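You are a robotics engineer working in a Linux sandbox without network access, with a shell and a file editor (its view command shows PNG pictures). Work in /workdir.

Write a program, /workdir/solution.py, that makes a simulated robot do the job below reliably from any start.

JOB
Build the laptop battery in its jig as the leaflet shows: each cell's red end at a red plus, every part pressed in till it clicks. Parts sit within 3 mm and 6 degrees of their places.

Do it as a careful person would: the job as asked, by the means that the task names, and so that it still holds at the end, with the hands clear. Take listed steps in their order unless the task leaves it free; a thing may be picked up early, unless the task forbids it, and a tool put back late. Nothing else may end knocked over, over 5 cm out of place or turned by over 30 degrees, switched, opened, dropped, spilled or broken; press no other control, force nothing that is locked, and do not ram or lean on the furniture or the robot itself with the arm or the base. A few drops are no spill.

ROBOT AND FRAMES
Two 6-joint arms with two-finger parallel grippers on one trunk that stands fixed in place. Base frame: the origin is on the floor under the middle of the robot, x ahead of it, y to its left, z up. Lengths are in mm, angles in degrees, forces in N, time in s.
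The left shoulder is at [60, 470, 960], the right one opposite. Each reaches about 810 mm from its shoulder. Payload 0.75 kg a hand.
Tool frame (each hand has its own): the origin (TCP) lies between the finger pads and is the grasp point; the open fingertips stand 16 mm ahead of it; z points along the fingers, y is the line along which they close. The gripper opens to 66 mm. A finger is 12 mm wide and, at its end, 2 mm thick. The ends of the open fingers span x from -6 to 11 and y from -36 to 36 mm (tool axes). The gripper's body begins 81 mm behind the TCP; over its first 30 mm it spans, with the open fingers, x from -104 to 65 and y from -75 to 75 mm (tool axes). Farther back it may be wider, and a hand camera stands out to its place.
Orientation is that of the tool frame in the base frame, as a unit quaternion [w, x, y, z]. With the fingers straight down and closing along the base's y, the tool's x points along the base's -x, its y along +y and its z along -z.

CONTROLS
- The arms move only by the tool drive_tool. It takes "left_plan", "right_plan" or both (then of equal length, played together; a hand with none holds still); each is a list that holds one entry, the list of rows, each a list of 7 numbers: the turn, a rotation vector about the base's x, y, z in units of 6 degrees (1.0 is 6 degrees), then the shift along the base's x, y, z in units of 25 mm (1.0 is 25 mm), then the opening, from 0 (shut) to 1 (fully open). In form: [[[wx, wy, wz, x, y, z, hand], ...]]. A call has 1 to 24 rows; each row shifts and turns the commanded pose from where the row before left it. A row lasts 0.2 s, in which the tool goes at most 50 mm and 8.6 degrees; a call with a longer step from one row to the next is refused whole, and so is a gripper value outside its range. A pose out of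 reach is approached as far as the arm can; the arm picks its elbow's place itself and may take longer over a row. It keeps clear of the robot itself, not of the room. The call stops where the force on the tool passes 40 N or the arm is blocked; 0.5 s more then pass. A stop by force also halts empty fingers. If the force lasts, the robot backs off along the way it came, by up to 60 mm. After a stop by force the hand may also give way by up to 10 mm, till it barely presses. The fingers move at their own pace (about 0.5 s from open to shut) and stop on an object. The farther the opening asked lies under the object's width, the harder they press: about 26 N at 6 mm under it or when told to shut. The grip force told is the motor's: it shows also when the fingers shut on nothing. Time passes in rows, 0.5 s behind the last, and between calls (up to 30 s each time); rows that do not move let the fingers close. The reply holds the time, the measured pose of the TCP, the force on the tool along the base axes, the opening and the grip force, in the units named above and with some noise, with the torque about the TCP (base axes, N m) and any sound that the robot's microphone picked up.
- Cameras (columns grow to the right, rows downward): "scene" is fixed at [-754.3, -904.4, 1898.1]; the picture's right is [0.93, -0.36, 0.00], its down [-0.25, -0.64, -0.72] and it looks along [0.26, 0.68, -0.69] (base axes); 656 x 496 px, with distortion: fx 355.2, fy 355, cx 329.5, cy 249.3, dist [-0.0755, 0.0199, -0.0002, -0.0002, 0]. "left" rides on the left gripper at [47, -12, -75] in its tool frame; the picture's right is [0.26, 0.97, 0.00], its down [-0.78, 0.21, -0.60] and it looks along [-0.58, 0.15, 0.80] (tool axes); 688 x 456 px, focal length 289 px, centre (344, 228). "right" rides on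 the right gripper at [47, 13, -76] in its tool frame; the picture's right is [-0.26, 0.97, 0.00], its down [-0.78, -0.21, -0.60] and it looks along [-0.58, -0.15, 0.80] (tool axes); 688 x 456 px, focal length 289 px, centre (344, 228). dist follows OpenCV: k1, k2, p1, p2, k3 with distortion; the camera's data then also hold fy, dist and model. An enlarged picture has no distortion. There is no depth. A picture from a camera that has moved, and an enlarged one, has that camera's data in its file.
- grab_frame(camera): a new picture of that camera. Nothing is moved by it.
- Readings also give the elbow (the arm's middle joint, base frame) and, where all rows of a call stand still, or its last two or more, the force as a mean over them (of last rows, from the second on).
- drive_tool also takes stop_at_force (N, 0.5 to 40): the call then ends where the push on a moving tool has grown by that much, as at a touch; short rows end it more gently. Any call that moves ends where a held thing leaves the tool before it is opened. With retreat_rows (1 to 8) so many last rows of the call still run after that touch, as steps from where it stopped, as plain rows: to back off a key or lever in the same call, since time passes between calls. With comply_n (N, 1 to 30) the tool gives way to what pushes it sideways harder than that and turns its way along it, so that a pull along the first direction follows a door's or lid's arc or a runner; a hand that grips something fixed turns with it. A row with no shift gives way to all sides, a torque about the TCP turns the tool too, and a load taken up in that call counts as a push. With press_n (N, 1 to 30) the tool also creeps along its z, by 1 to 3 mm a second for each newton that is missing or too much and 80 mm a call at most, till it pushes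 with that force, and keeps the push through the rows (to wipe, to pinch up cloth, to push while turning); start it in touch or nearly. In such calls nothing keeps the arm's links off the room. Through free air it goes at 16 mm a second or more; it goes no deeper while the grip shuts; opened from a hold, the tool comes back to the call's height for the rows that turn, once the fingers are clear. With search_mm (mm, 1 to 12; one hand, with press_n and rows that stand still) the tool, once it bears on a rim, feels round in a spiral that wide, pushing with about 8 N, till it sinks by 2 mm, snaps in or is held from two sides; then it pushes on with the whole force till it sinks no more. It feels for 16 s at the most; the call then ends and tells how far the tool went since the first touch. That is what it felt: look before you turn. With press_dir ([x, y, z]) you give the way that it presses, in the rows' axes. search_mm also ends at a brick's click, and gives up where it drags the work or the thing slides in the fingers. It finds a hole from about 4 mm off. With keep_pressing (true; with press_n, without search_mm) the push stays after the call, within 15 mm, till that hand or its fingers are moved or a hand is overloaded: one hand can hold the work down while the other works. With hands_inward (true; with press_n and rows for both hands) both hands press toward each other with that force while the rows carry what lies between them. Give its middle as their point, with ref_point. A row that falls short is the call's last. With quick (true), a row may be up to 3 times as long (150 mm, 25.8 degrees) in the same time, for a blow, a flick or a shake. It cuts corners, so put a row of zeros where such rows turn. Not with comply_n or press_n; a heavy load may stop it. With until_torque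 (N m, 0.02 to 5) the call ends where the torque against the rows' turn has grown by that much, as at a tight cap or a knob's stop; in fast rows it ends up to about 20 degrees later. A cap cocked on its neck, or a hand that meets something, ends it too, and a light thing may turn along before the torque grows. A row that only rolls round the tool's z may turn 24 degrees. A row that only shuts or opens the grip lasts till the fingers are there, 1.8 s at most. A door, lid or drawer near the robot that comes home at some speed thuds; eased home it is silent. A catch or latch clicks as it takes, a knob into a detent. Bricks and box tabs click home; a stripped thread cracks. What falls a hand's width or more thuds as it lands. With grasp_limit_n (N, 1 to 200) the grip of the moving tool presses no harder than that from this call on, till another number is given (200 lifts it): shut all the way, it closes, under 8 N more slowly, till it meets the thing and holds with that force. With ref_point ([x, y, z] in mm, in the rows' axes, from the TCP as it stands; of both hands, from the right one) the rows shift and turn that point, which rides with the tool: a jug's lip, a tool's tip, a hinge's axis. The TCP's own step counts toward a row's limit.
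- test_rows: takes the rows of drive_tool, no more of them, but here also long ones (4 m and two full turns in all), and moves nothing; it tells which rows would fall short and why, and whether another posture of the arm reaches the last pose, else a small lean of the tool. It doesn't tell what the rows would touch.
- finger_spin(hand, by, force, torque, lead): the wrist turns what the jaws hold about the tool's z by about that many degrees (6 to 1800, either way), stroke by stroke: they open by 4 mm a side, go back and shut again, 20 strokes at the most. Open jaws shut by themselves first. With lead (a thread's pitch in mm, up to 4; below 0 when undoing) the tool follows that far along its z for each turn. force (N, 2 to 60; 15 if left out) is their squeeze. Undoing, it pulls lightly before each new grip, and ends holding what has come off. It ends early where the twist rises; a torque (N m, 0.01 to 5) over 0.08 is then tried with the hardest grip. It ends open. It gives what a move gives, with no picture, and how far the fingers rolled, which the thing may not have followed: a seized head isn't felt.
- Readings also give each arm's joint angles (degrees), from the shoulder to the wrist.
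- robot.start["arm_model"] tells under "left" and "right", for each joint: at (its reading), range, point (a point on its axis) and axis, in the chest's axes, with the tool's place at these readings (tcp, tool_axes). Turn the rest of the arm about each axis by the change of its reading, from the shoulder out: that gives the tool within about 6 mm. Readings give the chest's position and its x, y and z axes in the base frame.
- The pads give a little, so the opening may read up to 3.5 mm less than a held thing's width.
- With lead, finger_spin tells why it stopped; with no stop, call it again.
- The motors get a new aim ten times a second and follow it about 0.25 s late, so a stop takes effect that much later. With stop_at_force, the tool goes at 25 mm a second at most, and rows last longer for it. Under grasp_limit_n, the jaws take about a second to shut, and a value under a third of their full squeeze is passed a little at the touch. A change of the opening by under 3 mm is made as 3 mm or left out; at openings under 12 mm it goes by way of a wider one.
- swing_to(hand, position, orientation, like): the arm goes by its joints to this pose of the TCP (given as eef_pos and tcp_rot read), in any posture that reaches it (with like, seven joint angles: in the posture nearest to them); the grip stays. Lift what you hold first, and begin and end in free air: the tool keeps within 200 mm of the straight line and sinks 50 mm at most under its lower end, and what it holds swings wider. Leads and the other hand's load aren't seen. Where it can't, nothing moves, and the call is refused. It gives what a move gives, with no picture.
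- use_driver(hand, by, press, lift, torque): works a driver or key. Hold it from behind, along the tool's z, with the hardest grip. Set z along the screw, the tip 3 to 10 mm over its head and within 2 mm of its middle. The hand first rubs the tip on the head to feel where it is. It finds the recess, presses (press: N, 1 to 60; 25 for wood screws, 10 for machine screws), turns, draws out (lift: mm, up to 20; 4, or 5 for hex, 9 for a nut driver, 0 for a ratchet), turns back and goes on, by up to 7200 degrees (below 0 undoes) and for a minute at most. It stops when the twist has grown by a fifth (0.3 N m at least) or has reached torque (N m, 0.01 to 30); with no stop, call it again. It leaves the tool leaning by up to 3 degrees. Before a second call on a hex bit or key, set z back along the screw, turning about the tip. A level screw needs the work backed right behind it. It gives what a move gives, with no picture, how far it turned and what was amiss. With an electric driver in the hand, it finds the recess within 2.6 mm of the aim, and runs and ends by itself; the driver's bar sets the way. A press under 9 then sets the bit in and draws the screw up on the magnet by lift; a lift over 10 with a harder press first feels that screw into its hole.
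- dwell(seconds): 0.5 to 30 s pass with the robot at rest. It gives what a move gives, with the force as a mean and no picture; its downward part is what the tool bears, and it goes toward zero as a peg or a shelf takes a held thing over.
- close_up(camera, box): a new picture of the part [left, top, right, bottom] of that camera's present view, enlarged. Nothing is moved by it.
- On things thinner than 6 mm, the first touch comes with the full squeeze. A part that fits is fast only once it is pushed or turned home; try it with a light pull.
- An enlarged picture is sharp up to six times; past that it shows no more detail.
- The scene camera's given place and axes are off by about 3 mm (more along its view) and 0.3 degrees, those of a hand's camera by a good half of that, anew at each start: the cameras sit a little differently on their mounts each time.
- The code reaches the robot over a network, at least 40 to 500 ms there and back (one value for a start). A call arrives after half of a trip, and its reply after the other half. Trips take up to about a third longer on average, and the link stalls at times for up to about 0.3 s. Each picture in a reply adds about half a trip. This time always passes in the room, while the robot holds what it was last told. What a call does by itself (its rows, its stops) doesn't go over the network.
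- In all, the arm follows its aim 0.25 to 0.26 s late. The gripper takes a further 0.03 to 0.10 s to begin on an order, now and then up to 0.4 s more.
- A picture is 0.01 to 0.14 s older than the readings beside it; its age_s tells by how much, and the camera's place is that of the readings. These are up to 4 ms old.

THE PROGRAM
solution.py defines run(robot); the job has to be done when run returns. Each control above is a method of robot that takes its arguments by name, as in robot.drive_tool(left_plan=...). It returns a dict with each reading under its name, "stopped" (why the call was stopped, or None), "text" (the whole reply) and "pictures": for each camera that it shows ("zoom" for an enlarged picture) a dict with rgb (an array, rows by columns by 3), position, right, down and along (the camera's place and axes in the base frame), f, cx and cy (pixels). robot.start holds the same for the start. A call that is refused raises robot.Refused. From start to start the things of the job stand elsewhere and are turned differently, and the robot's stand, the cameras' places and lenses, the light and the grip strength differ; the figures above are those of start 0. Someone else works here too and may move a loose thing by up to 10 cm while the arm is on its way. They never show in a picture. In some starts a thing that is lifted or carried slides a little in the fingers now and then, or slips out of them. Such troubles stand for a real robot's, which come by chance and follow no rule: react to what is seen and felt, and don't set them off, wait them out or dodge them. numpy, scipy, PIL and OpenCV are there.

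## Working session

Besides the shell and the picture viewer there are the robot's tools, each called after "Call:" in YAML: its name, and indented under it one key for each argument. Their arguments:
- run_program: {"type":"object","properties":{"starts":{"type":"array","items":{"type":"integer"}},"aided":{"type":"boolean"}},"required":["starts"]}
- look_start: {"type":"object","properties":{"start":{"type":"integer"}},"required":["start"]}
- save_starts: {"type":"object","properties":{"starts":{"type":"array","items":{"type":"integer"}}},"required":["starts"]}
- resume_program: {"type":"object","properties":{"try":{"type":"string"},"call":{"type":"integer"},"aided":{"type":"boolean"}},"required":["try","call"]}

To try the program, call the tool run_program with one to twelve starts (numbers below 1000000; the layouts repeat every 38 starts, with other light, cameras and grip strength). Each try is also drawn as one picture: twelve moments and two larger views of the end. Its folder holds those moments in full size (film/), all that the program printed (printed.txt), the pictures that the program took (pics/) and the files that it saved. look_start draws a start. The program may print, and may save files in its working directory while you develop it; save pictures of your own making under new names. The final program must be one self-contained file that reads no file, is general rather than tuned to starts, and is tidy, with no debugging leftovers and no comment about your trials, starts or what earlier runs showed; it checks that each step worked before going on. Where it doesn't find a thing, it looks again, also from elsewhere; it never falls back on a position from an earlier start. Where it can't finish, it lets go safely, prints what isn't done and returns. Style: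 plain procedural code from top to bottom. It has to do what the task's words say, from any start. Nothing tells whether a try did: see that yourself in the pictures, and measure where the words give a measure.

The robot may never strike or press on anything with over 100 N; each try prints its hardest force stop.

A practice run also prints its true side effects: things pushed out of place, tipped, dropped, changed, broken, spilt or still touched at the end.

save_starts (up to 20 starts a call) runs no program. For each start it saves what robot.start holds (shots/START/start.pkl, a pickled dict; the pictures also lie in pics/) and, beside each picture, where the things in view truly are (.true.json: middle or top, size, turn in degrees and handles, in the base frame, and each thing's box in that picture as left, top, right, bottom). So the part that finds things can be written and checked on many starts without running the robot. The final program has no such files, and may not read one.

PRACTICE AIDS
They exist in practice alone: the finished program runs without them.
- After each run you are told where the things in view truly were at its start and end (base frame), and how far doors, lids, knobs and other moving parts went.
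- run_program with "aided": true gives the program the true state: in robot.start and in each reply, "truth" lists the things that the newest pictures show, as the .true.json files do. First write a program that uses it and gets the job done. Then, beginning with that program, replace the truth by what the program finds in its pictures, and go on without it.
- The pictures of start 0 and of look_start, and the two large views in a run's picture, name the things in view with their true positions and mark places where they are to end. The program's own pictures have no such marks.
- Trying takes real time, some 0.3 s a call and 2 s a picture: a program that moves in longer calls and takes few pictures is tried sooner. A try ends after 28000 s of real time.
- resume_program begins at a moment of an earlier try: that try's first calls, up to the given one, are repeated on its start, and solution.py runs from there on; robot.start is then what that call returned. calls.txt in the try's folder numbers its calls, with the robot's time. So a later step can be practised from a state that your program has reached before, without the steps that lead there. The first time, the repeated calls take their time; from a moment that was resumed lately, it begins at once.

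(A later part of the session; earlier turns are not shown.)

```bash
cd /workdir; wc -l src/*.py xc.py; cat build.sh; cat src/a_geometry.py src/b_arm.py
```

```text
  176 src/a_geometry.py
  231 src/b_arm.py
  136 src/c_models.py
  153 src/d_vision.py
  257 src/e_look.py
  294 src/f_find.py
  213 src/g_plan.py
  271 src/h_handle.py
   70 src/i_main.py
   72 xc.py
 1873 total
#!/bin/bash
cat "$@" > solution.py && python -c "import ast;ast.parse(open('solution.py').read())"
import re

import cv2
import numpy as np
from scipy.spatial.transform import Rotation

UP = np.array([0.0, 0.0, 1.0])


# ---------------------------------------------------------------- poses

def turn(v):
    return Rotation.from_rotvec(v).as_matrix()


def turn_of(R):
    return Rotation.from_matrix(R).as_rotvec()


def euler(axes, degrees):
    return Rotation.from_euler(axes, degrees, degrees=True).as_matrix()


def frame(R=np.eye(3), p=(0, 0, 0)):
    T = np.zeros(np.broadcast_shapes(np.shape(R)[:-2], np.shape(p)[:-1]) + (4, 4))
    T[..., :3, :3], T[..., :3, 3], T[..., 3, 3] = R, p, 1
    return T


def inv(T):
    return np.linalg.inv(T)


def apply(T, X):
    """The points X moved by the pose T, or by each of several poses."""
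    X = np.asarray(X, float)
    return X @ np.swapaxes(T[..., :3, :3], -1, -2) + (T[..., None, :3, 3] if X.ndim > 1 else T[..., :3, 3])


def pose_of(d):
    """The pose given by six numbers: a rotation vector and a shift."""
    return frame(turn(d[..., :3]), d[..., 3:])


def numbers_of(T):
    return np.concatenate([turn_of(T[..., :3, :3]), T[..., :3, 3]], -1)


def shifted(T, by):
    return frame(p=by) @ T


def backed(T, mm):
    return T @ frame(p=-mm * UP)


def gap(A, B):
    """How far two poses lie apart, in mm and in degrees."""
    d = numbers_of(inv(A) @ B)
    return np.linalg.norm(d[..., 3:], axis=-1), np.degrees(np.linalg.norm(d[..., :3], axis=-1))


def between(A, B, shares):
    d = np.outer(shares, numbers_of(inv(A) @ B))
    return A @ pose_of(d)


def unit(v):
    return v / np.maximum(np.linalg.norm(v, axis=-1, keepdims=True), 1e-9)


def doubt(degrees, mm):
    """The covariance of a pose that may be off by about so much about and along each axis."""
    return np.diag(np.r_[np.radians(np.broadcast_to(degrees, 3)), np.broadcast_to(mm, 3)] ** 2)


# ---------------------------------------------------------------- solids

def loft(a, b, drawn=True):
    """A convex solid between two rings of points: its bounding planes and its edges with their two faces."""
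    a, b = np.array(a, float), np.array(b, float)
    a2, b2 = np.roll(a, -1, 0), np.roll(b, -1, 0)
    middle = (a.mean(0) + b.mean(0)) / 2
    normals = unit(np.vstack([np.cross(b2 - a, b - a2), np.cross(a, a2).sum(0), np.cross(b, b2).sum(0)]))
    on = np.vstack([(a + b + a2 + b2) / 4, a.mean(0), b.mean(0)])
    normals *= np.sign(((on - middle) * normals).sum(1))[:, None]
    side, caps = normals[:-2], [np.tile(n, (len(a), 1)) for n in normals[-2:]]
    edges = np.vstack([np.stack([a, a2, side, caps[0]], 1), np.stack([b, b2, side, caps[1]], 1),
                       np.stack([a, b, side, np.roll(side, 1, 0)], 1)])
    return {"planes": np.c_[normals, (normals * on).sum(1)], "edges": edges if drawn else edges[:0],
            "corners": np.vstack([a, b])}


def ring(outline, axis, level):
    return np.insert(np.array(outline, float), axis, level, axis=1)


def prism(outline, axis, low, high, drawn=True):
    return loft(ring(outline, axis, low), ring(outline, axis, high), drawn)


def rectangle(x, y):
    return [(x[0], y[0]), (x[1], y[0]), (x[1], y[1]), (x[0], y[1])]


def circle(r, n=20, centre=(0, 0)):
    t = np.arange(n) * 2 * np.pi / n
    return np.c_[np.cos(t), np.sin(t)] * r + centre


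def box(x, y, z, drawn=True):
    return prism(rectangle(x, y), 2, *z, drawn)


def decal(outline, axis, level, facing=1):
    """A flat printed shape: edges that hide nothing."""
    a = ring(outline, axis, level)
    n = np.tile(np.eye(3)[axis] * facing, (len(a), 1))
    return {"planes": None, "edges": np.stack([a, np.roll(a, -1, 0), n, n], 1), "corners": a}


def moved(solids, T):
    out = []
    for s in solids:
        e = s["edges"] @ T[:3, :3].T
        e[:, :2] += T[:3, 3]
        planes = s["planes"]
        if planes is not None:
            n = planes[:, :3] @ T[:3, :3].T
            planes = np.c_[n, planes[:, 3] + n @ T[:3, 3]]
        out.append({"planes": planes, "edges": e, "corners": apply(T, s["corners"])})
    return out


def hidden(X, eye, solids, grow=-0.05):
    """Which of the points X are hidden from the eye by the solids."""
    out = np.zeros(len(X), bool)
    d = X - eye
    for s in solids:
        if s["planes"] is None:
            continue
        n = s["planes"][:, :3]
        room = s["planes"][:, 3] + grow - n @ eye
        speed = d @ n.T
        t = room / np.where(np.abs(speed) < 1e-9, 1e-9, speed)
        enter = np.where(speed < 0, t, 0).max(1)
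        leave = np.where(speed >= 0, t, 1).min(1)
        out |= np.maximum(enter, 0) < np.minimum(leave, 1)
    return out


def clearance(X, solids, most=12.0):
    """For each point about how far it lies outside the solids; below zero if inside one."""
    flat = X.reshape(-1, 3)
    out = np.full(len(flat), float(most))
    low, high = flat.min(0, initial=np.inf), flat.max(0, initial=-np.inf)
    for s in solids:
        a, b = s["corners"].min(0) - most, s["corners"].max(0) + most
        if s["planes"] is None or (a > high).any() or (b < low).any():
            continue
        near = np.flatnonzero((flat[:, 2] < b[2]) & (flat[:, 1] > a[1]) & (flat[:, 1] < b[1])
                              & (flat[:, 0] > a[0]) & (flat[:, 0] < b[0]))
        out[near] = np.minimum(out[near], (flat[near] @ s["planes"][:, :3].T - s["planes"][:, 3]).max(1))
    return out.reshape(X.shape[:-1])


def skin(solids, step):
    """Points about a step apart on the edges and the side faces of the solids."""
    points = []
    for s in solids:
        a, b = np.split(s["corners"], 2)
        for p, q, r, t in zip(a, np.roll(a, -1, 0), b, np.roll(b, -1, 0)):
            for u in np.linspace(0, 1, 2 + int(np.linalg.norm(r - p) / step)):
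                start, end = p + u * (r - p), q + u * (t - q)
                points.append(np.linspace(start, end, 1 + int(np.linalg.norm(end - start) / step), endpoint=False))
    return np.vstack(points)


# ---------------------------------------------------------------- arms
# All work is done in the jig's frame: origin on the board under the middle of the shell, x toward the
# connector's pocket, z up. Each arm learns from its pictures where its readings put it in that frame.

GIVE = np.array([0.3, 0.16, 0.15, 0.55, 0.55, 0.55])      # degrees a joint yields for each N m
STICK = np.array([0.31, 0.8, 0.42, 0.13, 0.08, 0.3])      # degrees a joint stays behind its aim
RUN_UP = np.array([0.3, 0.3, 0.5, 0.6, 0.5, 0.8])         # degrees a joint needs to get going
WEIGHT = np.array([6.3, 3.8, 1.0])                        # N m of upper arm, forearm and hand when level
JOINT_ERROR = np.array([1.5, 0.8, 1.0, 2.8, 1.8, 3.2])    # degrees a joint may truly be off its reading
DRIFT = doubt(0.1, 0.3)                                   # what those errors leave unexplained
WIDEST = 66.0
TIP = 15.9                                                # how far the fingertips stand ahead of the TCP
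TIPS = np.array([3.5, 0, TIP])                            # their middle in the tool's frame


def new_arm(start, hand):
    model = start["arm_model"][hand]
    points = np.array(model["point"] + [model["tcp"]])[[1, 3, 5, 7]] + start["chest position"]
    spans = np.diff(points, axis=0)
    lengths = np.linalg.norm(spans, axis=1)
    mirror = model["axis"][0][2]
    heading = np.radians(model["at"][0] * mirror)
    slant = np.degrees(np.arctan2(spans[0] @ (np.cos(heading), np.sin(heading), 0), spans[0, 2]))
    limits = np.delete(np.array(model["range"]), 2, axis=0)
    low, high = limits[:, 0] + 8, limits[:, 1] - 8
    low[2:5], high[1], high[3] = (26, -135, 14), limits[1, 1] - 2.5, 135
    errors = np.zeros((18, 18))
    errors[:6, :6], errors[6:12, 6:12], errors[12:, 12:] = doubt((0.6, 0.6, 8), (60, 60, 6)), np.diag(JOINT_ERROR ** 2), DRIFT
    arm = {"hand": hand, "shoulder": points[0], "lengths": lengths, "bend": slant - model["at"][1],
           "signs": np.array([mirror, 1, 1, mirror, 1, mirror]), "low": low, "high": high,
           "play": np.zeros(6), "opening": WIDEST, "base": frame(p=(-420, 0, -748)),
           "errors": np.zeros(18), "doubt": errors, "holds": None, "clicks": 0}
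    take_readings(arm, start)
    arm["seen_at"] = arm["q"]
    return arm


def link_axes(arm, q):
    """The directions of upper arm, forearm and tool, and the tool's rotation, for joint angles in degrees."""
    upper = euler("ZY", np.stack([q[..., 0], q[..., 1] + arm["bend"]], -1))
    fore = euler("ZY", np.stack([q[..., 0], q[..., 1] + q[..., 2]], -1))
    tool = fore @ euler("ZYZ", q[..., 3:])
    return np.stack([upper[..., 2], fore[..., 2], tool[..., 2]], -2), tool


def forward(arm, q):
    axes, R = link_axes(arm, q)
    return frame(R, arm["shoulder"] + arm["lengths"] @ axes)


def backward(arm, T):
    """The joint angles for tool poses; a pose that is too far away gives a straight elbow."""
    upper, fore, tool = arm["lengths"]
    x, y, z = np.moveaxis(T[..., :3, 3] - tool * T[..., :3, 2] - arm["shoulder"], -1, 0)
    fold = np.arccos(np.clip((x * x + y * y + z * z - upper ** 2 - fore ** 2) / (2 * upper * fore), -1, 1))
    slant = np.arctan2(np.hypot(x, y), z) - np.arctan2(fore * np.sin(fold), upper + fore * np.cos(fold))
    heading = np.arctan2(y, x)
    W = np.swapaxes(euler("ZY", np.degrees(np.stack([heading, slant + fold], -1))), -1, -2) @ T[..., :3, :3]
    q = np.stack([heading, slant, fold, np.arctan2(W[..., 1, 2], W[..., 0, 2]),
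                  np.arccos(np.clip(W[..., 2, 2], -1, 1)), np.arctan2(W[..., 2, 1], -W[..., 2, 0])], -1)
    return np.degrees(q) + np.array([0, -1, 1, 0, 0, 0]) * arm["bend"]


def jacobian(arm, q):
    """Turn (rad) and shift (mm) of the tool along the base's axes for a degree of each joint."""
    T, moves = forward(arm, q), forward(arm, q + 0.01 * np.eye(6))
    return np.c_[turn_of(moves[:, :3, :3] @ T[:3, :3].T), moves[:, :3, 3] - T[:3, 3]].T / 0.01


def sag(arm, q):
    """How far each joint hangs from its aim under the arm's weight."""
    energy = link_axes(arm, q + np.vstack([np.zeros(6), 0.01 * np.eye(6)]))[0][..., 2] @ WEIGHT
    return -GIVE * np.degrees(energy[1:] - energy[0]) / 0.01


def take_readings(arm, reply):
    """Note the opening and the joint angles, sharpened by the more finely given pose of the tool."""
    hand = arm["hand"]
    q = np.delete(np.array(reply[hand + "_joint angles"]), 2) * arm["signs"]
    read = frame(Rotation.from_quat(np.roll(reply[hand + "_tcp_rot"], -1)).as_matrix(), reply[hand + "_eef_pos"])
    T = forward(arm, q)
    miss = np.r_[turn_of(read[:3, :3] @ T[:3, :3].T), read[:3, 3] - T[:3, 3]]
    weights = np.r_[[1200] * 3, [12] * 3]
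    J = jacobian(arm, q) * weights[:, None]
    arm["q"] = q + np.linalg.solve(J.T @ J + 600 * np.eye(6), J.T @ (miss * weights))
    arm["width"], arm["grip"] = reply[hand + "_width"], reply[hand + "_grip_force"]
    arm["force"] = np.array(reply.get(hand + "_mean force", reply[hand + "_contact_force"]))


def base_pose(arm):
    return pose_of(arm["errors"][:6]) @ arm["base"]


def tool_pose(arm, q=None, errors=None):
    """Where the tool truly is in the jig's frame."""
    q = arm["q"] if q is None else q
    e = arm["errors"] if errors is None else errors
    return pose_of(e[..., :6]) @ arm["base"] @ forward(arm, q + e[..., 6:12]) @ pose_of(e[..., 12:])


def joints_for(arm, T):
    """The readings at which the tool truly stands at T."""
    e = arm["errors"]
    return backward(arm, inv(base_pose(arm)) @ T @ inv(pose_of(e[12:]))) - e[6:12]


def reach_to(arm, point):
    return np.linalg.norm((apply(base_pose(arm), arm["shoulder"]) - point)[:2])


def strain(arm, q):
    """How awkward postures are: nothing well within the joints' ranges, infinite outside them."""
    room = np.minimum(q - arm["low"], arm["high"] - q)
    return np.where((room > 0).all(-1), (np.clip(1 - room / (22, 12, 22, 22, 22, 22), 0, 1) ** 2).sum(-1), np.inf)


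def carry(arm):
    if arm["holds"]:
        arm["holds"]["T"] = tool_pose(arm) @ arm["grasp"]


def listen(arm, reply):
    """Count the clicks that were heard."""
    arm["clicks"] += len(re.findall(r"snap|click", " ".join(re.findall(r"heard.*", reply["text"]))))


def clicks_heard(arms):
    return sum(arm["clicks"] for arm in arms)


def take_replies(arm, replies):
    """Note the readings and the sounds. Tells why the move was stopped, if it was."""
    for each in (arm["other"], arm):
        take_readings(each, replies[-1])
        carry(each)
    for reply in replies:
        listen(arm, reply)
    trace("replies", arm, replies)
    return replies[-1]["stopped"]


def drive(robot, arm, aims, **options):
    """Lead the motors' aims through these joint angles and wait for the arm to come to rest."""
    poses = forward(arm, np.array(aims))
    steps = np.c_[np.degrees(turn_of(poses[1:, :3, :3] @ np.swapaxes(poses[:-1, :3, :3], 1, 2))),
                  np.diff(poses[:, :3, 3], axis=0)]
    rows = []
    for step in steps:
        pieces = 1 + int(max(np.linalg.norm(step[:3]) / 8.4, np.linalg.norm(step[3:]) / 48))
        rows += [step / pieces / (6, 6, 6, 25, 25, 25)] * pieces
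    rows = [[*map(float, row), arm["opening"] / WIDEST] for row in rows + [np.zeros(6)] * 3]
    replies = []
    while rows and not (replies and replies[-1]["stopped"]):
        replies.append(robot.drive_tool(**{arm["hand"] + "_plan": [rows[:24]]}, **options))
        rows = rows[24:]
    return take_replies(arm, replies)


def follow(robot, arm, path, **options):
    """Take the joints along a path, aiming ahead of them by their sag and their friction."""
    before, play = arm["q"], arm["play"]
    aims = [before - sag(arm, before) + play]
    for q, step in zip(path, np.diff([before, *path], axis=0)):
        play = np.clip(play + STICK * step / 0.05, -STICK, STICK)
        aims.append(q - sag(arm, q) + play)
    stopped = drive(robot, arm, aims, **options)
    slack = np.clip(aims[-1] + sag(arm, arm["q"]) - arm["q"], -STICK, STICK)
    dragged = (np.abs(arm["q"] - before) > 0.06) & (np.abs(play) > 0.99 * STICK)
    arm["play"] = np.where(dragged, play, slack)
    if stopped:
        arm["play"] = sag(arm, arm["q"])
    return stopped


def line(arm, start, goal, mm=30.0):
    """The joint path that takes the tool straight from one pose to another, so many mm a row."""
    far, turned = gap(start, goal)
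    rows = 1 + int(max(far / mm, turned * 4 / mm))
    return joints_for(arm, between(start, goal, np.arange(1, rows + 1) / rows))


def move(robot, arm, goal, mm=20.0, **options):
    return follow(robot, arm, line(arm, tool_pose(arm), goal, mm), **options)


def swing(robot, arm, q, play):
    """Set the motors' aims outright, which is finer than rows are, to lie beyond the joint angles q by play."""
    before, aim = arm["q"] - sag(arm, arm["q"]) + arm["play"], q - sag(arm, q) + play
    T = forward(arm, aim)
    try:
        reply = robot.swing_to(hand=arm["hand"], position=T[:3, 3].tolist(),
                               orientation=np.roll(Rotation.from_matrix(T[:3, :3]).as_quat(), 1).tolist(),
                               like=np.insert(aim * arm["signs"], 2, 0).tolist())
        stopped = take_replies(arm, [reply])
    except robot.Refused:
        trace("refused", arm, aim)
        stopped = drive(robot, arm, [before, aim])
    arm["play"] = sag(arm, arm["q"]) + (0 if stopped else aim - arm["q"])
    return stopped


def settle(robot, arm, goal, onward, within, size=20.0):
    """Rehearse the last stretch until the tool stops at goal, heading for onward. Tells the play to go on with."""
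    q, way = joints_for(arm, goal), onward[:3, 3] - goal[:3, 3]
    step, way = (joints_for(arm, onward) - q) * 9 / np.linalg.norm(way), unit(way)
    sides, trim = np.where(step < 0, -1, 1), np.zeros(6)
    via = q - sides * np.maximum(np.abs(step), RUN_UP)
    for gain in (0.9, 0.6, 0.6, 0.5):
        swing(robot, arm, via, trim - sides * STICK)
        swing(robot, arm, q, trim + sides * STICK)
        miss = numbers_of(inv(frame(p=goal[:3, 3])) @ tool_pose(arm) @ frame(goal[:3, :3].T))
        trace("settle", miss)
        if np.linalg.norm(np.r_[miss[:3] * size, miss[3:] - 0.6 * (miss[3:] @ way) * way]) < within:
            break
        trim = trim + gain * (q - arm["q"])
    return trim + sides * STICK


def pushing(arm, q, force):
    """The play beyond the joint angles q at which the fingertips push straight down with this force."""
    down = -force * UP
    wrench = np.r_[np.cross(forward(arm, q)[:3, :3] @ TIPS, down), down]
    return GIVE * np.degrees(jacobian(arm, q).T @ wrench) / 1000


def set_fingers(robot, arm, opening):
    arm["opening"] = float(np.clip(opening, 0, WIDEST))
    rows = [[0, 0, 0, 0, 0, 0, arm["opening"] / WIDEST]] * 4
    return take_replies(arm, [robot.drive_tool(**{arm["hand"] + "_plan": [rows]})])
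```

```bash
cd /workdir; cat src/c_models.py src/d_vision.py
```

```text
# ---------------------------------------------------------------- the jig, the parts and the hand

def shell_solids():
    solids = [box((-28, 28), (-117, 117), (-1, 3), False), box((28, 31), (-15.9, 15.9), (0, 8)),
              prism([(28, 0), (25, 0), (25, 11), (26, 12), (28, 12)], 1, -104.8, 104.8),
              prism([(46, 0), (42.8, 0), (42.8, 8), (44, 9), (46, 9)], 1, -15.9, 15.9)]
    a, b = 6.0, 1.7
    plus = np.array([(a, b), (b, b), (b, a), (-b, a), (-b, b), (-a, b),
                     (-a, -b), (-b, -b), (-b, -a), (b, -a), (b, -b), (a, -b)])
    for x, y, _ in PLUSES:
        solids += [decal(plus + (x, y), 2, 3), decal(rectangle((x - b, x + b), (y + 44 - a, y + 44 + a)), 2, 3)]
    for y in ((-104.8, -37.9), (-33.1, 33.1), (37.9, 104.8)):
        solids.append(prism([(-28, 0), (-25, 0), (-25, 11), (-26, 12), (-28, 12)], 1, *y))
        solids += [prism([(x, 3), (x + 3, 3), (x + 3, 11), (x + 2, 12), (x + 1, 12), (x, 11)], 1, *y) for x in (-6, 16)]
    for s in (-1, 1):
        solids += [box((-28, 28), (s * 104.8, s * 117), (0, 12)), box((19, 25), (s * 60.4, s * 64), (3, 11)),
                   prism([(s * 19, 0), (s * 15.9, 0), (s * 15.9, 8), (s * 17, 9), (s * 19, 9)], 0, 28, 46),
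                   prism(circle(2.7, 16, (0, s * 111)), 2, 12, 17)]
    return solids


def fixture_solids():
    """The board with the jig's corner blocks, the cells' cradles and the holders."""
    solids = [box((-105, 194.5), (-319.7, 319.7), (-8, 0))]
    for s in (-1, 1):
        solids += [box((-56, -24), (y + s * 2.4, y + s * 10.4), (0, 5.5)) for y in (-175, -225)]
        solids.append(box((45 + s * 2.9, 45 + s * 10.9), (-267, -183), (0, 5.5)))
        for t in (-1, 1):
            solids += [box((t * 10, t * 37), (s * 118.5, s * 127), (0, 8)),
                       box((t * 29.6, t * 37), (s * 95, s * 118.5), (0, 8))]
            solids += [box((x + s * 7.1, x + s * 11.9), (y + t * 20, y + t * 28), (0, 2.8))
                       for x in (-50, 0, 50) for y in (180, 270)]
    return solids


def finger_solids(width):
    """The two fingers in the tool's frame, with only those edges that stand out against the background."""
    solids = []
    for s in (-1, 1):
        tip = ring(rectangle((-1.5, 8.6), (width / 2, width / 2 + 1)), 2, TIP)
        root = ring(rectangle((-24.1, 22), (width / 2 + 6, width / 2 + 28.2)), 2, -49.5)
        wedge = loft(tip * (1, s, 1), root * (1, s, 1))
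        wedge["edges"] = wedge["edges"][[0, 1, 2, 8, 10]]
        y = s * (width / 2 + 6), s * (width / 2 + 24)
        solids += [wedge, prism(circle(10.5, 10, (18.3, -52.5)), 1, *y, False), box((-26, 26), y, (-81, -49.5), False)]
    return solids


PLUSES = np.array([(x, y - 22, 3) for x in (-15.5, 6.5) for y in (-71, 0, 71)])
SHELL, FIXTURES = shell_solids(), fixture_solids()
OUTLINE = [box((-28, 28), (-117, 117), (-1, 12), False), box((28, 46), (-19, 19), (-1, 9), False)]
TABLE = [box((-700, 700), (-900, 900), (-60, -8), False)]
BODY = [box((-28, 28), (-75, 75), (-120, -81), False), box((28, 66), (-28, 28), (-110, -69), False),
        box((-106, -28), (-40, 40), (-160, -88), False), box((-42, 42), (-42, 42), (-240, -120), False)]
STAND = [box((-250, 145), (-640, 640), (790, 885), False), box((0, 135), (400, 540), (880, 1010), False),
         box((0, 135), (-540, -400), (880, 1010), False), box((700, 900), (-900, 900), (700, 1060), False)]

GREEN, RED, ORANGE, BLUE, LIGHT, DARK, GROUND, OTHER, COVERED = range(9)


def dots(colour, xs, ys, zs, normal):
    """Points of one colour on a face, each with the face's normal."""
    return [(x, y, z, *normal, colour) for x in xs for y in ys for z in zs]


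def halo(x, y, z):
    """Points just outside a box of these half sizes, where the ground should show."""
    along = np.linspace(-0.8, 0.8, 4) * y
    return [dot for s in (-1, 1) for dot in (dots(GROUND, [s * (x + 6)], along, [0], (s, 0, 0))
                                             + dots(GROUND, [0], along, [s * (z + 6)], (0, 0, s))
                                             + dots(GROUND, [-x / 2, x / 2], [s * (y + 7)], [0], (0, s, 0)))]


def part_kinds():
    """Each part in its own frame, long along y: its shape, its colours, and the print that tells its way round.

    A grip is: closing axis, middle and half sizes of what is pinched, places along y, depths of the fingertips.
    "same" lists the turns that leave a part as it is. "rim" is the height over its seat at which it is free of
    the shell, and "drop" the greatest height from which it may be let go. A part that fits closely lengthwise
    goes in with one end lower than the other by "tuck"."""
    round_ = circle(9, 24)
    cell = {"solids": [prism(round_, 1, -32.3, -22.4), prism(round_, 1, -22.4, 32.3)], "half": (9, 32.5, 9),
            "paint": [dot for x, z in round_[::2] for colour, ys in ((RED, (-30, -25)), (GREEN, (-19, -4, 12, 29)))
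                      for dot in dots(colour, [x], ys, [z], (x / 9, 0, z / 9))],
            "key": GREEN, "rolls": (0,), "same": euler("Y", np.arange(0, 360, 15)[:, None]), "rim": 18, "drop": 7, "tuck": 8,
            "grips": [(0, (0, 0, 0), (9, 30, 2.5), (-20, -13, -6, 0, 6, 13, 20), (-2, -0.5, 1, 2.5, 4))]}
    plate = {"solids": [prism([(-2, -9), (2, -9), (2, 5.5), (1.2, 9.2), (-1.2, 9.2), (-2, 5.5)], 1, -20.1, 20.1)],
             "half": (2, 22, 9), "paint": dots(ORANGE, [0], range(-18, 19, 6), [9], UP), "key": ORANGE,
             "rolls": (0, 90), "same": euler("Z", [[0], [180]]), "rim": 9, "drop": 4,
             "grips": [(0, (0, 0, -1), (2, 20, 8), (-10, -5, 0, 5, 10), (-8, -6, -4, -2.5, 0, 3)),
                       (1, (0, 0, 0), (2, 21, 9), (0,), (-2, -0.5, 1)),
                       (2, (0, 0, 0), (2, 20, 9), (-10, 0, 10), (-2, -0.5, 1))]}
    controller = {"solids": [box((-0.8, 0.8), (-60, 60), (-9, 9))]
                  + [box((-2.2, 2.2), (y - 6, y + 6), (-7, 7)) for y in (-32, 0, 32)], "half": (2.5, 60, 9),
                  "paint": [], "key": BLUE, "rolls": (90, 0), "same": euler("Z", [[0], [180]]), "rim": 9, "drop": 4,
                  "print": ((-0.8, 44.3, 2), (0, 3.2, 0), (0, 0, 3.2), (-1, 0, 0)), "flip": euler("X", 180), "tuck": 12,
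                  "grips": [(2, (0, 0, 0), (1.5, 60, 9), range(-48, 49, 12), (-2.2, -1.2, -0.2, 0.8, 1.6, 2.2, 4))]
                  + [(0, (0, y, 0), (2.5, 6, 7), (-3, 0, 3), (-6, -4.5, -3, -1.5, 1, 4)) for y in (-32, 0, 32)]}
    connector = {"solids": [box((-5.4, 5.4), (-15.4, 15.4), (-8.4, 8.4))], "half": (5.5, 15.5, 8.5), "paint": [],
                 "key": LIGHT, "rolls": (90, 0),
                 "print": ((0, 0, 8.5), (0, 11, 0), (3, 0, 0), UP), "flip": euler("Y", 180), "rim": 6, "drop": 2,
                 "grips": [(axis, (0, 0, 0), (5.5, 15.5, 8.5), (0,) if axis == 1 else (-9, 0, 9), np.arange(-6, 5, 1.5))
                           for axis in range(3)]}
    lid = {"solids": [box((-27.9, 27.9), (-116.9, 116.9), (-6.5, 6.5)), decal(rectangle((-22, 22), (-75, 75)), 2, 6.5)],
           "half": (28, 117, 6.5), "key": DARK, "rolls": (0, 180),
           "paint": dots(DARK, (-22, 0, 22), (-110, -83, 83, 110), [6.5], UP)
           + dots(LIGHT, (-18, 18), (-68, -40, -15, 10), [6.5], UP) + dots(LIGHT, [0], (-15, 71), [6.5], UP)
           + dots(DARK, (-22, 22), range(-110, 111, 22), [-6.5], -UP),
           "print": ((-15.5, 45, 6.5), (0, 22, 0), (2.5, 0, 0), UP), "flip": euler("Z", 180), "rim": 10, "drop": 3,
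           "grips": [(0, (0, 0, 0), (28, 117, 6.5), range(-60, 61, 15), (-1, 1, 3, 4.5))]}
    for s in (-1, 1):
        plate["solids"] += [box((-2, 2), (s * 20.1, s * 22), (-9, -0.8)),
                            decal(rectangle((-16.2, 16.2), (-7, 5.2)), 0, s * 2, s)]
        plate["paint"] += (dots(ORANGE, [s * 2], range(-18, 19, 6), [7.2], (s, 0, 0))
                           + dots(ORANGE, [s * 2], (-19, 19), (-3, 2), (s, 0, 0)))
        controller["paint"] += (dots(BLUE, [0], range(-50, 51, 20), [s * 9], (0, 0, s))
                                + dots(BLUE, [s * 0.8], (-56, -46, -21, -11, 11, 21, 46, 56), (-6, 6), (s, 0, 0))
                                + dots(DARK, [s * 2.2], (-35, -29, -3, 3, 29, 35), (-3, 3), (s, 0, 0)))
        connector["paint"] += (dots(LIGHT, [s * 5.5], (-12, -4, 4, 12), (-5.5, 0, 5.5), (s, 0, 0))
                               + dots(LIGHT, (-2.5, 2.5), (-13.8, -7, 0, 7, 13.8), [s * 8.5], (0, 0, s)))
    kinds = {"cell": cell, "plate": plate, "controller": controller, "connector": connector, "lid": lid}
    for kind in kinds.values():
        kind["paint"] = np.array(kind["paint"] + halo(*kind["half"]), float)
        kind["half"] = np.array(kind["half"], float)
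        kind["same"] = frame(kind.get("same", [np.eye(3)]))
    return kinds


KINDS = part_kinds()
STEPS = ([("controller", frame(p=(22, 0, 12))), ("connector", frame(p=(37, 0, 11.5)))]
         + [("plate", frame(euler("Z", 90), (-4.5, y, 12))) for y in (-35.5, 35.5)]
         + [("cell", frame(p=(x, y, 12))) for x in (6.5, -15.5) for y in (-71, 0, 71)]
         + [("lid", frame(p=(0, 0, 18.5)))])
COUNTS = {"lid": 1, "cell": 6, "plate": 2, "controller": 1, "connector": 1}


# ---------------------------------------------------------------- fitting models to pictures

def project(view, X):
    d = apply(inv(view["T"]), X)
    return view["c"] + view["f"] * d[..., :2] / np.maximum(d[..., 2:], 1e-3)


def rays(view, uv):
    uv = (np.asarray(uv, float) - view["c"]) / view["f"]
    return np.concatenate([uv, np.ones(uv.shape[:-1] + (1,))], -1) @ view["T"][:3, :3].T


def on_level(view, uv, z):
    d, eye = rays(view, uv), view["T"][:3, 3]
    return eye + d * ((z - eye[2]) / np.minimum(d[..., 2], -1e-3))[..., None]


def visible(view, X, solids=()):
    """Which points lie in the picture, hidden neither by the solids nor by what covers the view."""
    uv, eye = project(view, X), view["T"][:3, 3]
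    ok = (uv > 3).all(1) & (uv < 2 * view["c"] - 4).all(1) & ((X - eye) @ view["T"][:3, 2] > 20)
    ok[ok] = ~hidden(X[ok], eye, view["covers"], 0.3)
    ok[ok] = ~hidden(X[ok], eye, solids)
    return ok


def edge_points(solids, view, step):
    """Points along the edges of the solids that the view shows, with their directions."""
    e = np.vstack([s["edges"] for s in solids])
    eye = view["T"][:3, 3]
    to_eye = unit(eye - e[:, :2].mean(1))
    f1, f2 = (e[:, 2] * to_eye).sum(1), (e[:, 3] * to_eye).sum(1)
    bend = (e[:, 2] * e[:, 3]).sum(1)
    e = e[np.where((bend > 0.9) & (bend < 0.99999), f1 * f2 < 0, np.maximum(f1, f2) > 0.03)]
    span = e[:, 1] - e[:, 0]
    length, along = np.linalg.norm(span, axis=1), unit(span)
    foot = e[:, 0] + along * np.clip(((eye - e[:, 0]) * along).sum(1), 0, length)[:, None]
    count = np.clip(np.round(length * view["f"] / np.linalg.norm(foot - eye, axis=1) / step), 1, 80).astype(int)
    which = np.repeat(np.arange(len(e)), count)
    share = (np.arange(count.sum()) - (np.cumsum(count) - count)[which] + 0.5) / count[which]
    X = e[which, 0] + span[which] * share[:, None]
    ok = visible(view, X, solids)
    return X[ok], along[which[ok]]


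def edge_normals(view, X, along):
    uv = project(view, X)
    t = unit(project(view, X + 0.1 * along) - uv)
    return uv, np.c_[-t[:, 1], t[:, 0]]


def edge_distances(view):
    """For six directions, each pixel's distance from the nearest edge that runs that way."""
    if "distances" not in view["kept"]:
        smooth = cv2.GaussianBlur(view["tone"], (0, 0), 0.6)
        gx, gy = cv2.Sobel(smooth, -1, 1, 0), cv2.Sobel(smooth, -1, 0, 1)
        channel = (gx ** 2 + gy ** 2).argmax(2)[..., None]
        gx, gy = (np.take_along_axis(g, channel, 2)[..., 0] * 25 for g in (gx, gy))
        edges = cv2.Canny(gx.astype(np.int16), gy.astype(np.int16), 30, 55, L2gradient=True) > 0
        angle = np.arctan2(gy, gx)
        masks = [edges & (np.abs(np.sin(angle - k * np.pi / 6)) < 0.42) for k in range(6)]
        view["kept"]["distances"] = np.stack([cv2.distanceTransform((~m).astype(np.uint8), cv2.DIST_L2, 3)
                                              for m in masks]).clip(0, 99).astype(np.float16)
    return view["kept"]["distances"]


def edge_candidates(view, uv, normal, reach, most=4):
    """For each point the offsets along its normal of the strongest colour steps, and how strong they are."""
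    offsets = np.arange(-reach - 2, reach + 3)
    tangent = np.c_[normal[:, 1], -normal[:, 0]]
    profile = 0
    for aside in (-2, -1, 0, 1, 2):
        at = ((uv + aside * tangent)[:, None] + normal[:, None] * offsets[:, None]).astype(np.float32)
        profile = profile + cv2.remap(view["tone"], at, None, cv2.INTER_LINEAR, borderMode=cv2.BORDER_REPLICATE) / 5
    g = np.linalg.norm(profile[:, 2:] - profile[:, :-2], axis=2)
    before, here, after = g[:, :-2], g[:, 1:-1], g[:, 2:]
    peak = np.where((here >= before) & (here > after), here, 0)
    best = np.argsort(-peak, 1)[:, :most]
    fine = 0.5 * (before - after) / np.minimum(before - 2 * here + after, -1e-6)
    strength = np.take_along_axis(peak, best, 1) ** 2
    return best - reach + np.clip(np.take_along_axis(fine, best, 1), -0.5, 0.5), strength / (strength + 1.0)


def scatter_search(solids, views, cov, tries):
    """Of many small moves drawn at random, the one that lays the solids' edges best on the pictures' edges."""
    rng = np.random.default_rng(0)
    spread = np.linalg.cholesky(cov).T
    parents, sets = np.zeros((1, 6)), []

    def pixels(view, X, d):
        P = apply((inv(view["T"]) @ pose_of(d)), X).astype(np.float32)
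        return P[..., :2] * (np.float32(view["f"]) / np.maximum(P[..., 2:], 1)) + view["c"].astype(np.float32)

    for view in views:
        X, along = edge_points(solids, view, 6.0)
        pick = rng.permutation(len(X))[:300 // len(views)]
        if len(pick) > 8:
            normal = edge_normals(view, X[pick], along[pick])[1]
            way = np.round(np.arctan2(normal[:, 1], normal[:, 0]) * 6 / np.pi).astype(int) % 6
            sway = np.linalg.norm(pixels(view, X[pick], spread) - pixels(view, X[pick], parents), axis=0).mean()
            sets.append((view, X[pick], way, edge_distances(view), sway))
    for share in (1.0, 0.4, 0.18, 0.08) if sets else ():
        draws = parents[rng.integers(len(parents), size=tries)] + rng.normal(size=(tries, 6)) * share
        draws[:len(parents)] = parents
        score = -0.004 * (draws ** 2).sum(1)
        for view, X, way, distance, sway in sets:
            uv = np.round(pixels(view, X, draws @ spread)).astype(np.int32)
            h, w = distance.shape[1:]
            inside = (uv >= 0).all(2) & (uv[..., 0] < w) & (uv[..., 1] < h)
            miss = distance[way, uv[..., 1].clip(0, h - 1), uv[..., 0].clip(0, w - 1)].astype(np.float32)
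            width = max(1.2, 0.3 * share * sway)
            score += np.where(inside, 1 / (1 + (miss / width) ** 2), 0.2).mean(1) / len(sets)
        parents = draws[np.argsort(-score)[:max(3, int(40 * share))]]
    return parents[0] @ spread


def seen_in(view, T):
    """The same view, told in the frame T."""
    back = inv(T)
    return {**view, "T": back @ view["T"], "covers": moved(view["covers"], back)}


def fit(solids, views, T, cov, tries=800):
    """Fit a model's pose to the pictures, starting from T, which is in doubt by cov in the model's own frame.

    Tells the pose, its covariance, the share of the visible edges that were found and how many points were tried."""
    views = [seen_in(view, T) for view in views]
    d = scatter_search(solids, views, cov, tries) if tries else np.zeros(6)
    prior = np.linalg.inv(cov)
    share, seen, A = 0.0, 0, prior
    for reach, widths in ((7, (3, 2.5, 2)), (5, (2, 1.5, 1.2)), (3, (1.2, 1, 0.9, 0.9))):
        placed, rows = moved(solids, pose_of(d)), []
        for view in views:
            X, along = edge_points(placed, view, 5.0)
            if len(X):
                uv, normal = edge_normals(view, X, along)
                G = np.stack([((project(view, X + 0.01 * e) - uv) * normal).sum(1) / 0.01 for e in np.eye(3)], 1)
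                rows.append((np.c_[np.cross(X - d[3:], G), G], *edge_candidates(view, uv, normal, reach)))
        if not rows:
            break
        J, offset, strength = (np.vstack(part) for part in zip(*rows))
        step = np.zeros(6)
        for width in widths:
            weight = strength * np.exp(-0.5 * ((offset - (J @ step)[:, None]) / width) ** 2)
            weight /= weight.sum(1, keepdims=True) + 0.1
            A = 0.15 * (J.T * weight.sum(1)) @ J + prior
            step = np.linalg.solve(A, 0.15 * J.T @ (weight * offset).sum(1) - prior @ d)
        d = np.r_[turn_of(turn(step[:3]) @ turn(d[:3])), d[3:] + step[3:]]
        close = np.abs(offset - (J @ step)[:, None]) < 1.2
        share, seen = float(((strength * close).max(1) > 0.15).mean()), len(J)
    return {"T": T @ pose_of(d), "cov": np.linalg.inv(A), "share": share, "seen": seen, "surprise": d @ prior @ d}
```

```bash
cd /workdir; cat src/e_look.py
```

```text
# ---------------------------------------------------------------- getting about

DOWN = euler("Y", 180)


def placed(parts):
    return [solid for part in parts for solid in moved(KINDS[part["kind"]]["solids"], part["T"])]


def load_solids(arm):
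    """What the hand holds, in the tool's frame."""
    return moved(KINDS[arm["holds"]["kind"]]["solids"], arm["grasp"]) if arm["holds"] else []


def link_solids(arm, q):
    """The upper arm and the forearm."""
    T = base_pose(arm)
    axes = link_axes(arm, q + arm["errors"][6:12])[0][:2]
    joints = arm["shoulder"] + np.cumsum(np.vstack([np.zeros(3), axes * arm["lengths"][:2, None]]), 0)
    side = unit(np.cross(*axes))
    rings = [circle(55, 4) @ (side, np.cross(side, axis)) for axis in axes]
    return moved([loft(a + r, b + r, False) for a, b, r in zip(joints, joints[1:], rings)], T)


def arm_solids(arm):
    return moved(finger_solids(arm["width"]) + BODY, tool_pose(arm)) + link_solids(arm, arm["q"])


def lying(arm):
    """The parts whose places are known and that are in no hand."""
    return [part for part in arm["parts"] if part is not arm["holds"] and part is not arm["other"]["holds"]]


def scenery(arm, but=None):
    stand = moved(STAND, base_pose(arm))
    return TABLE + FIXTURES + SHELL + stand + placed(part for part in lying(arm) if part is not but)


def surroundings(arm):
    """All that the hand must keep clear of."""
    other = arm["other"]
    return scenery(arm) + arm_solids(other) + moved(load_solids(other), tool_pose(other))


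def hand_points(arm):
    return np.vstack([skin(finger_solids(arm["width"]) + load_solids(arm), 9), skin(BODY, 24)])


def travel(robot, arm, goal):
    """Go through free air to the joint angles goal, by a raised or drawn-back way if the direct one is not clear.

    Tells whether the hand got there."""
    points, around, ends = hand_points(arm), surroundings(arm), np.array([arm["q"], goal])
    end_poses = tool_pose(arm, ends)
    end_room = clearance(apply(end_poses, points), around, 25).min(1)
    best = None
    for back, lift in [(back, lift) for back in (0, 70, 140) for lift in (0, 3, 6, 10, 15, 22, 30)]:
        drawn = np.clip(joints_for(arm, backed(end_poses, back)), arm["low"], arm["high"]) if back else ends
        corners = np.vstack([ends[0], drawn[0], drawn - (0, lift, 0, 0, 0, 0), drawn[1], goal])
        path = np.vstack([np.linspace(a, b, 2 + int(np.abs(b - a) @ (9, 9, 8, 4, 4, 4) / 36))[1:]
                          for a, b in zip(corners, corners[1:]) if np.any(a != b)] or [goal])
        poses = tool_pose(arm, path)
        room = clearance(apply(poses, points), around, 25).min(1)
        from_ends = np.linalg.norm(poses[:, None, :3, 3] - end_poses[:, :3, 3], axis=2)
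        lack = (np.minimum((end_room - 1 + 0.15 * from_ends).min(1), 22) - room).max()
        if best is None or lack < best[0]:
            best = lack, room.min(), path
        if lack <= 0:
            break
    trace("travel", arm, best, end_room, back, lift)
    if best[1] < min(end_room[0] - 2, end_room[1] - 2, 6):
        return False
    follow(robot, arm, best[2])
    return gap(tool_pose(arm), end_poses[1])[0] < 15


def park(robot, arm):
    side = np.sign(arm["shoulder"][1])
    goal = backward(arm, frame(DOWN, arm["shoulder"] + (260, 20 * side, 20)))
    if np.abs(arm["q"] - goal)[:3].max() > 6:
        goal[5] = arm["q"][5].clip(-90, 90)
        travel(robot, arm, goal)


# ---------------------------------------------------------------- looking

def camera_pose(arm, q=None, errors=None):
    return tool_pose(arm, q, errors) @ arm["mount"]


def view_of(picture, T, covers):
    tone = cv2.GaussianBlur(np.sqrt(picture["rgb"].astype(np.float32) + 8), (0, 0), 0.6)
    return {"rgb": picture["rgb"], "tone": tone, "f": picture["f"], "c": np.array([picture["cx"], picture["cy"]]),
            "T": T, "covers": covers, "kept": {}}


def measure_mount(arm, picture):
    """Find from the fingers in a picture how the camera truly sits on the hand."""
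    u, _, v = np.linalg.svd(np.array([picture["right"], picture["down"], picture["along"]]).T)
    given = inv(forward(arm, arm["q"])) @ frame(u @ v, picture["position"])
    fingers = moved(finger_solids(arm["width"]), inv(given))
    found = fit(fingers, [view_of(picture, np.eye(4), [])], np.eye(4), doubt(0.15, 1.8))
    trace("mount", arm, found)
    if found["share"] >= arm.get("mount_share", 0):
        arm["mount"], arm["mount_share"] = given @ inv(found["T"]), found["share"]
    arm["lens"] = {"f": picture["f"], "c": np.array([picture["cx"], picture["cy"]])}


def take_view(robot, arm):
    """A new picture from the hand's camera, placed where the arm believes the camera to be."""
    reply = robot.grab_frame(camera=arm["hand"])
    listen(arm, reply)
    keep = np.exp(-np.abs(arm["q"] - arm["seen_at"]).sum() / 50)
    fading = np.r_[np.ones(12), np.full(6, keep)]
    arm["errors"], arm["doubt"] = arm["errors"] * fading, arm["doubt"] * np.outer(fading, fading)
    arm["doubt"][12:, 12:] += (1.02 - keep ** 2) * DRIFT
    arm["seen_at"] = arm["q"]
    return placed_view(arm, view_of(reply["pictures"][arm["hand"]], None, []))


def placed_view(arm, view):
    own = moved(finger_solids(arm["width"]), tool_pose(arm))
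    return {**view, "T": camera_pose(arm), "covers": own + arm_solids(arm["other"]), "q": arm["q"]}


def sway(arm):
    """How each of the arm's errors moves the scene before its camera."""
    others = camera_pose(arm, errors=arm["errors"] + 1e-4 * np.eye(18))
    return numbers_of(camera_pose(arm) @ inv(others)).T / 1e-4


def learn(arm, found):
    """Correct the arm's errors by where a picture shows the jig."""
    truly = inv(found["T"]) @ camera_pose(arm)
    before, P = arm["errors"], arm["doubt"]
    for _ in range(3):
        H = sway(arm)
        C = H @ P @ H.T
        K = P @ H.T @ np.linalg.inv(C)
        arm["errors"] = before + K @ (numbers_of(camera_pose(arm) @ inv(truly)) + H @ (arm["errors"] - before))
    arm["doubt"] = P - K @ (C - found["cov"]) @ K.T


def look(robot, arm):
    """Take a picture and sharpen the arm's knowledge of its place by the jig and the board in it."""
    view = take_view(robot, arm)
    H = sway(arm)
    cov = H @ arm["doubt"] @ H.T
    covered = {**view, "covers": view["covers"] + placed(arm["parts"])}
    found = fit(SHELL + FIXTURES, [covered], np.eye(4), cov, 800 if cov[3:, 3:].trace() > 4 else 0)
    trace("look", arm, view, found)
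    if found["seen"] > 40 and found["share"] > 0.5 and found["surprise"] < 45:
        learn(arm, found)
    carry(arm)
    return placed_view(arm, view)


def find_jig(arm, view):
    """The first fix, from the six red pluses in the shell. Tells whether it was found."""
    r, g, b = np.moveaxis(view["rgb"].astype(float), 2, 0)
    _, _, stats, centres = cv2.connectedComponentsWithStats(((r > 1.6 * g + 10) & (r > 1.6 * b + 10)).astype(np.uint8))
    spots = on_level(view, centres[(stats[:, 4] > 5) & (stats[:, 4] < 400)], 3)
    guesses = {}
    for a in spots:
        for c in spots:
            d = c - a
            if abs(np.linalg.norm(d) - 71) < 11 and d[1] > abs(d[0]):
                R = euler("Z", np.degrees(np.arctan2(-d[0], d[1])))
                for plus in PLUSES:
                    T = frame(R, a - R @ plus)
                    miss = np.linalg.norm(apply(T, PLUSES)[:, None] - spots, axis=2).min(1)
                    guesses[tuple(np.round(T[:2, 3] / 12))] = (np.clip(1 - miss / 12, 0, 1).sum(), T)
    best = sorted((guess for guess in guesses.values() if guess[0] > 2.5), key=lambda guess: -guess[0])[:3]
    fits = [fit(SHELL + FIXTURES, [view], T, doubt((3, 3, 1.5), (2, 3, 9)), 2500) for _, T in best]
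    found = max(fits, key=lambda f: f["share"], default=None)
    trace("jig", arm, view, found)
    if not found or found["share"] < 0.55 or found["seen"] < 200:
        return False
    learn(arm, found)
    return True


def look_pose(arm, points, distances, avoid=(), face=UP, leans=(0, 18, 36)):
    """Joint angles near the present ones from which the camera sees these points well, or None.

    The line of sight keeps away from those of the views in avoid, and shows a face with this normal or its back."""
    points = np.array(points, float).reshape(-1, 3)
    middle = points.mean(0)
    ways = [(way, lean) for lean in leans for way in range(0, 360 if lean else 1, 45)]
    tilts = turn(np.array([np.radians(lean) * euler("Z", way)[0] for way, lean in ways]))
    R = (tilts[:, None] @ euler("Z", np.arange(0, 360, 20)[:, None]) @ DOWN).reshape(-1, 3, 3)
    eye = {**arm["lens"], "T": arm["mount"]}
    aims = unit(rays(eye, eye["c"] * [(1, 0.3), (1, 0.5)]))
    T = np.concatenate([frame(R, middle - R @ (arm["mount"][:3, 3] + far * aim)) for far in distances for aim in aims])
    q = joints_for(arm, T)
    sight = unit(middle - apply(T, arm["mount"][:3, 3]))
    cost = strain(arm, q) + np.abs(q - arm["q"]) @ (1, 1, 1, 0.6, 0.6, 0.5) / 200 + 2 * (1 + sight[:, 2])
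    cost += np.repeat(np.arange(len(distances)), 2 * len(R)) * 0.4 + 12 * np.clip(0.52 - np.abs(sight @ face), 0, 1)
    for view in avoid:
        apart = np.degrees(np.arccos(np.clip(sight @ unit(middle - view["T"][:3, 3]), -1, 1)))
        cost += 3 * np.clip(1 - apart / 32, 0, 1)
    T, q, cost = (a[np.isfinite(cost)] for a in (T, q, cost))
    if not len(q):
        return None
    eye["covers"] = finger_solids(arm["width"]) + load_solids(arm)
    rough = (points[None] + np.vstack([np.eye(3)[:2], -np.eye(3)[:2]])[:, None] * 7).reshape(-1, 3)
    cost += 6 * (1 - visible(eye, apply(inv(T), rough).reshape(-1, 3)).reshape(len(T), -1).mean(1))
    hand, around, other = hand_points(arm), surroundings(arm), arm_solids(arm["other"])
    for i in np.argsort(cost)[:150]:
        blocked = hidden(points, apply(T[i], arm["mount"][:3, 3]), other).mean()
        if blocked < 0.3 and clearance(apply(T[i], hand), around, 20).min() > 16:
            return q[i]
    return None


def look_at(robot, arm, points, distances, avoid=(), face=UP):
    """A view of these points by this arm, or None if it cannot get one."""
    park(robot, arm["other"])
    q = look_pose(arm, points, distances, avoid, face)
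    if q is None:
        return None
    if arm["opening"] < WIDEST:
        set_fingers(robot, arm, WIDEST)
    return look(robot, arm) if travel(robot, arm, q) else None


def look_from_nearer(robot, arms, points, distances, avoid=(), face=UP):
    """A view of these points by the nearer arm, else by the other one."""
    for arm in sorted(arms, key=lambda arm: reach_to(arm, np.mean(points, 0))):
        view = look_at(robot, arm, points, distances, avoid, face)
        if view:
            return view
    return None


def get_bearings(robot, arm):
    """Find the jig, and learn the arm's errors from views of it from several sides. Tells whether it was found."""
    park(robot, arm["other"])
    for x, y in ((0, 0), (0, 110), (0, -110), (60, 0), (-60, 0), (60, 150), (60, -150), (-60, 150), (-60, -150)):
        q = look_pose(arm, PLUSES + (x, y, 0), (300, 260), leans=(0, 15))
        if q is not None and travel(robot, arm, q):
            measure_mount(arm, robot.grab_frame(camera=arm["hand"])["pictures"][arm["hand"]])
            if find_jig(arm, take_view(robot, arm)):
                break
    else:
        return False
    if arm["other"]["doubt"][3, 3] > 1000:
        arm["other"]["errors"][:6] = arm["errors"][:6]
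    views = []
    for y, far in ((0, 230), (60, 180), (-60, 180), (0, 190)):
        view = look_at(robot, arm, PLUSES * (1, 0.5, 1) + (0, y, 0), (far, far + 50), views[-2:])
        if view:
            views.append(view)
            note_parts(arm, views)
    return True
```

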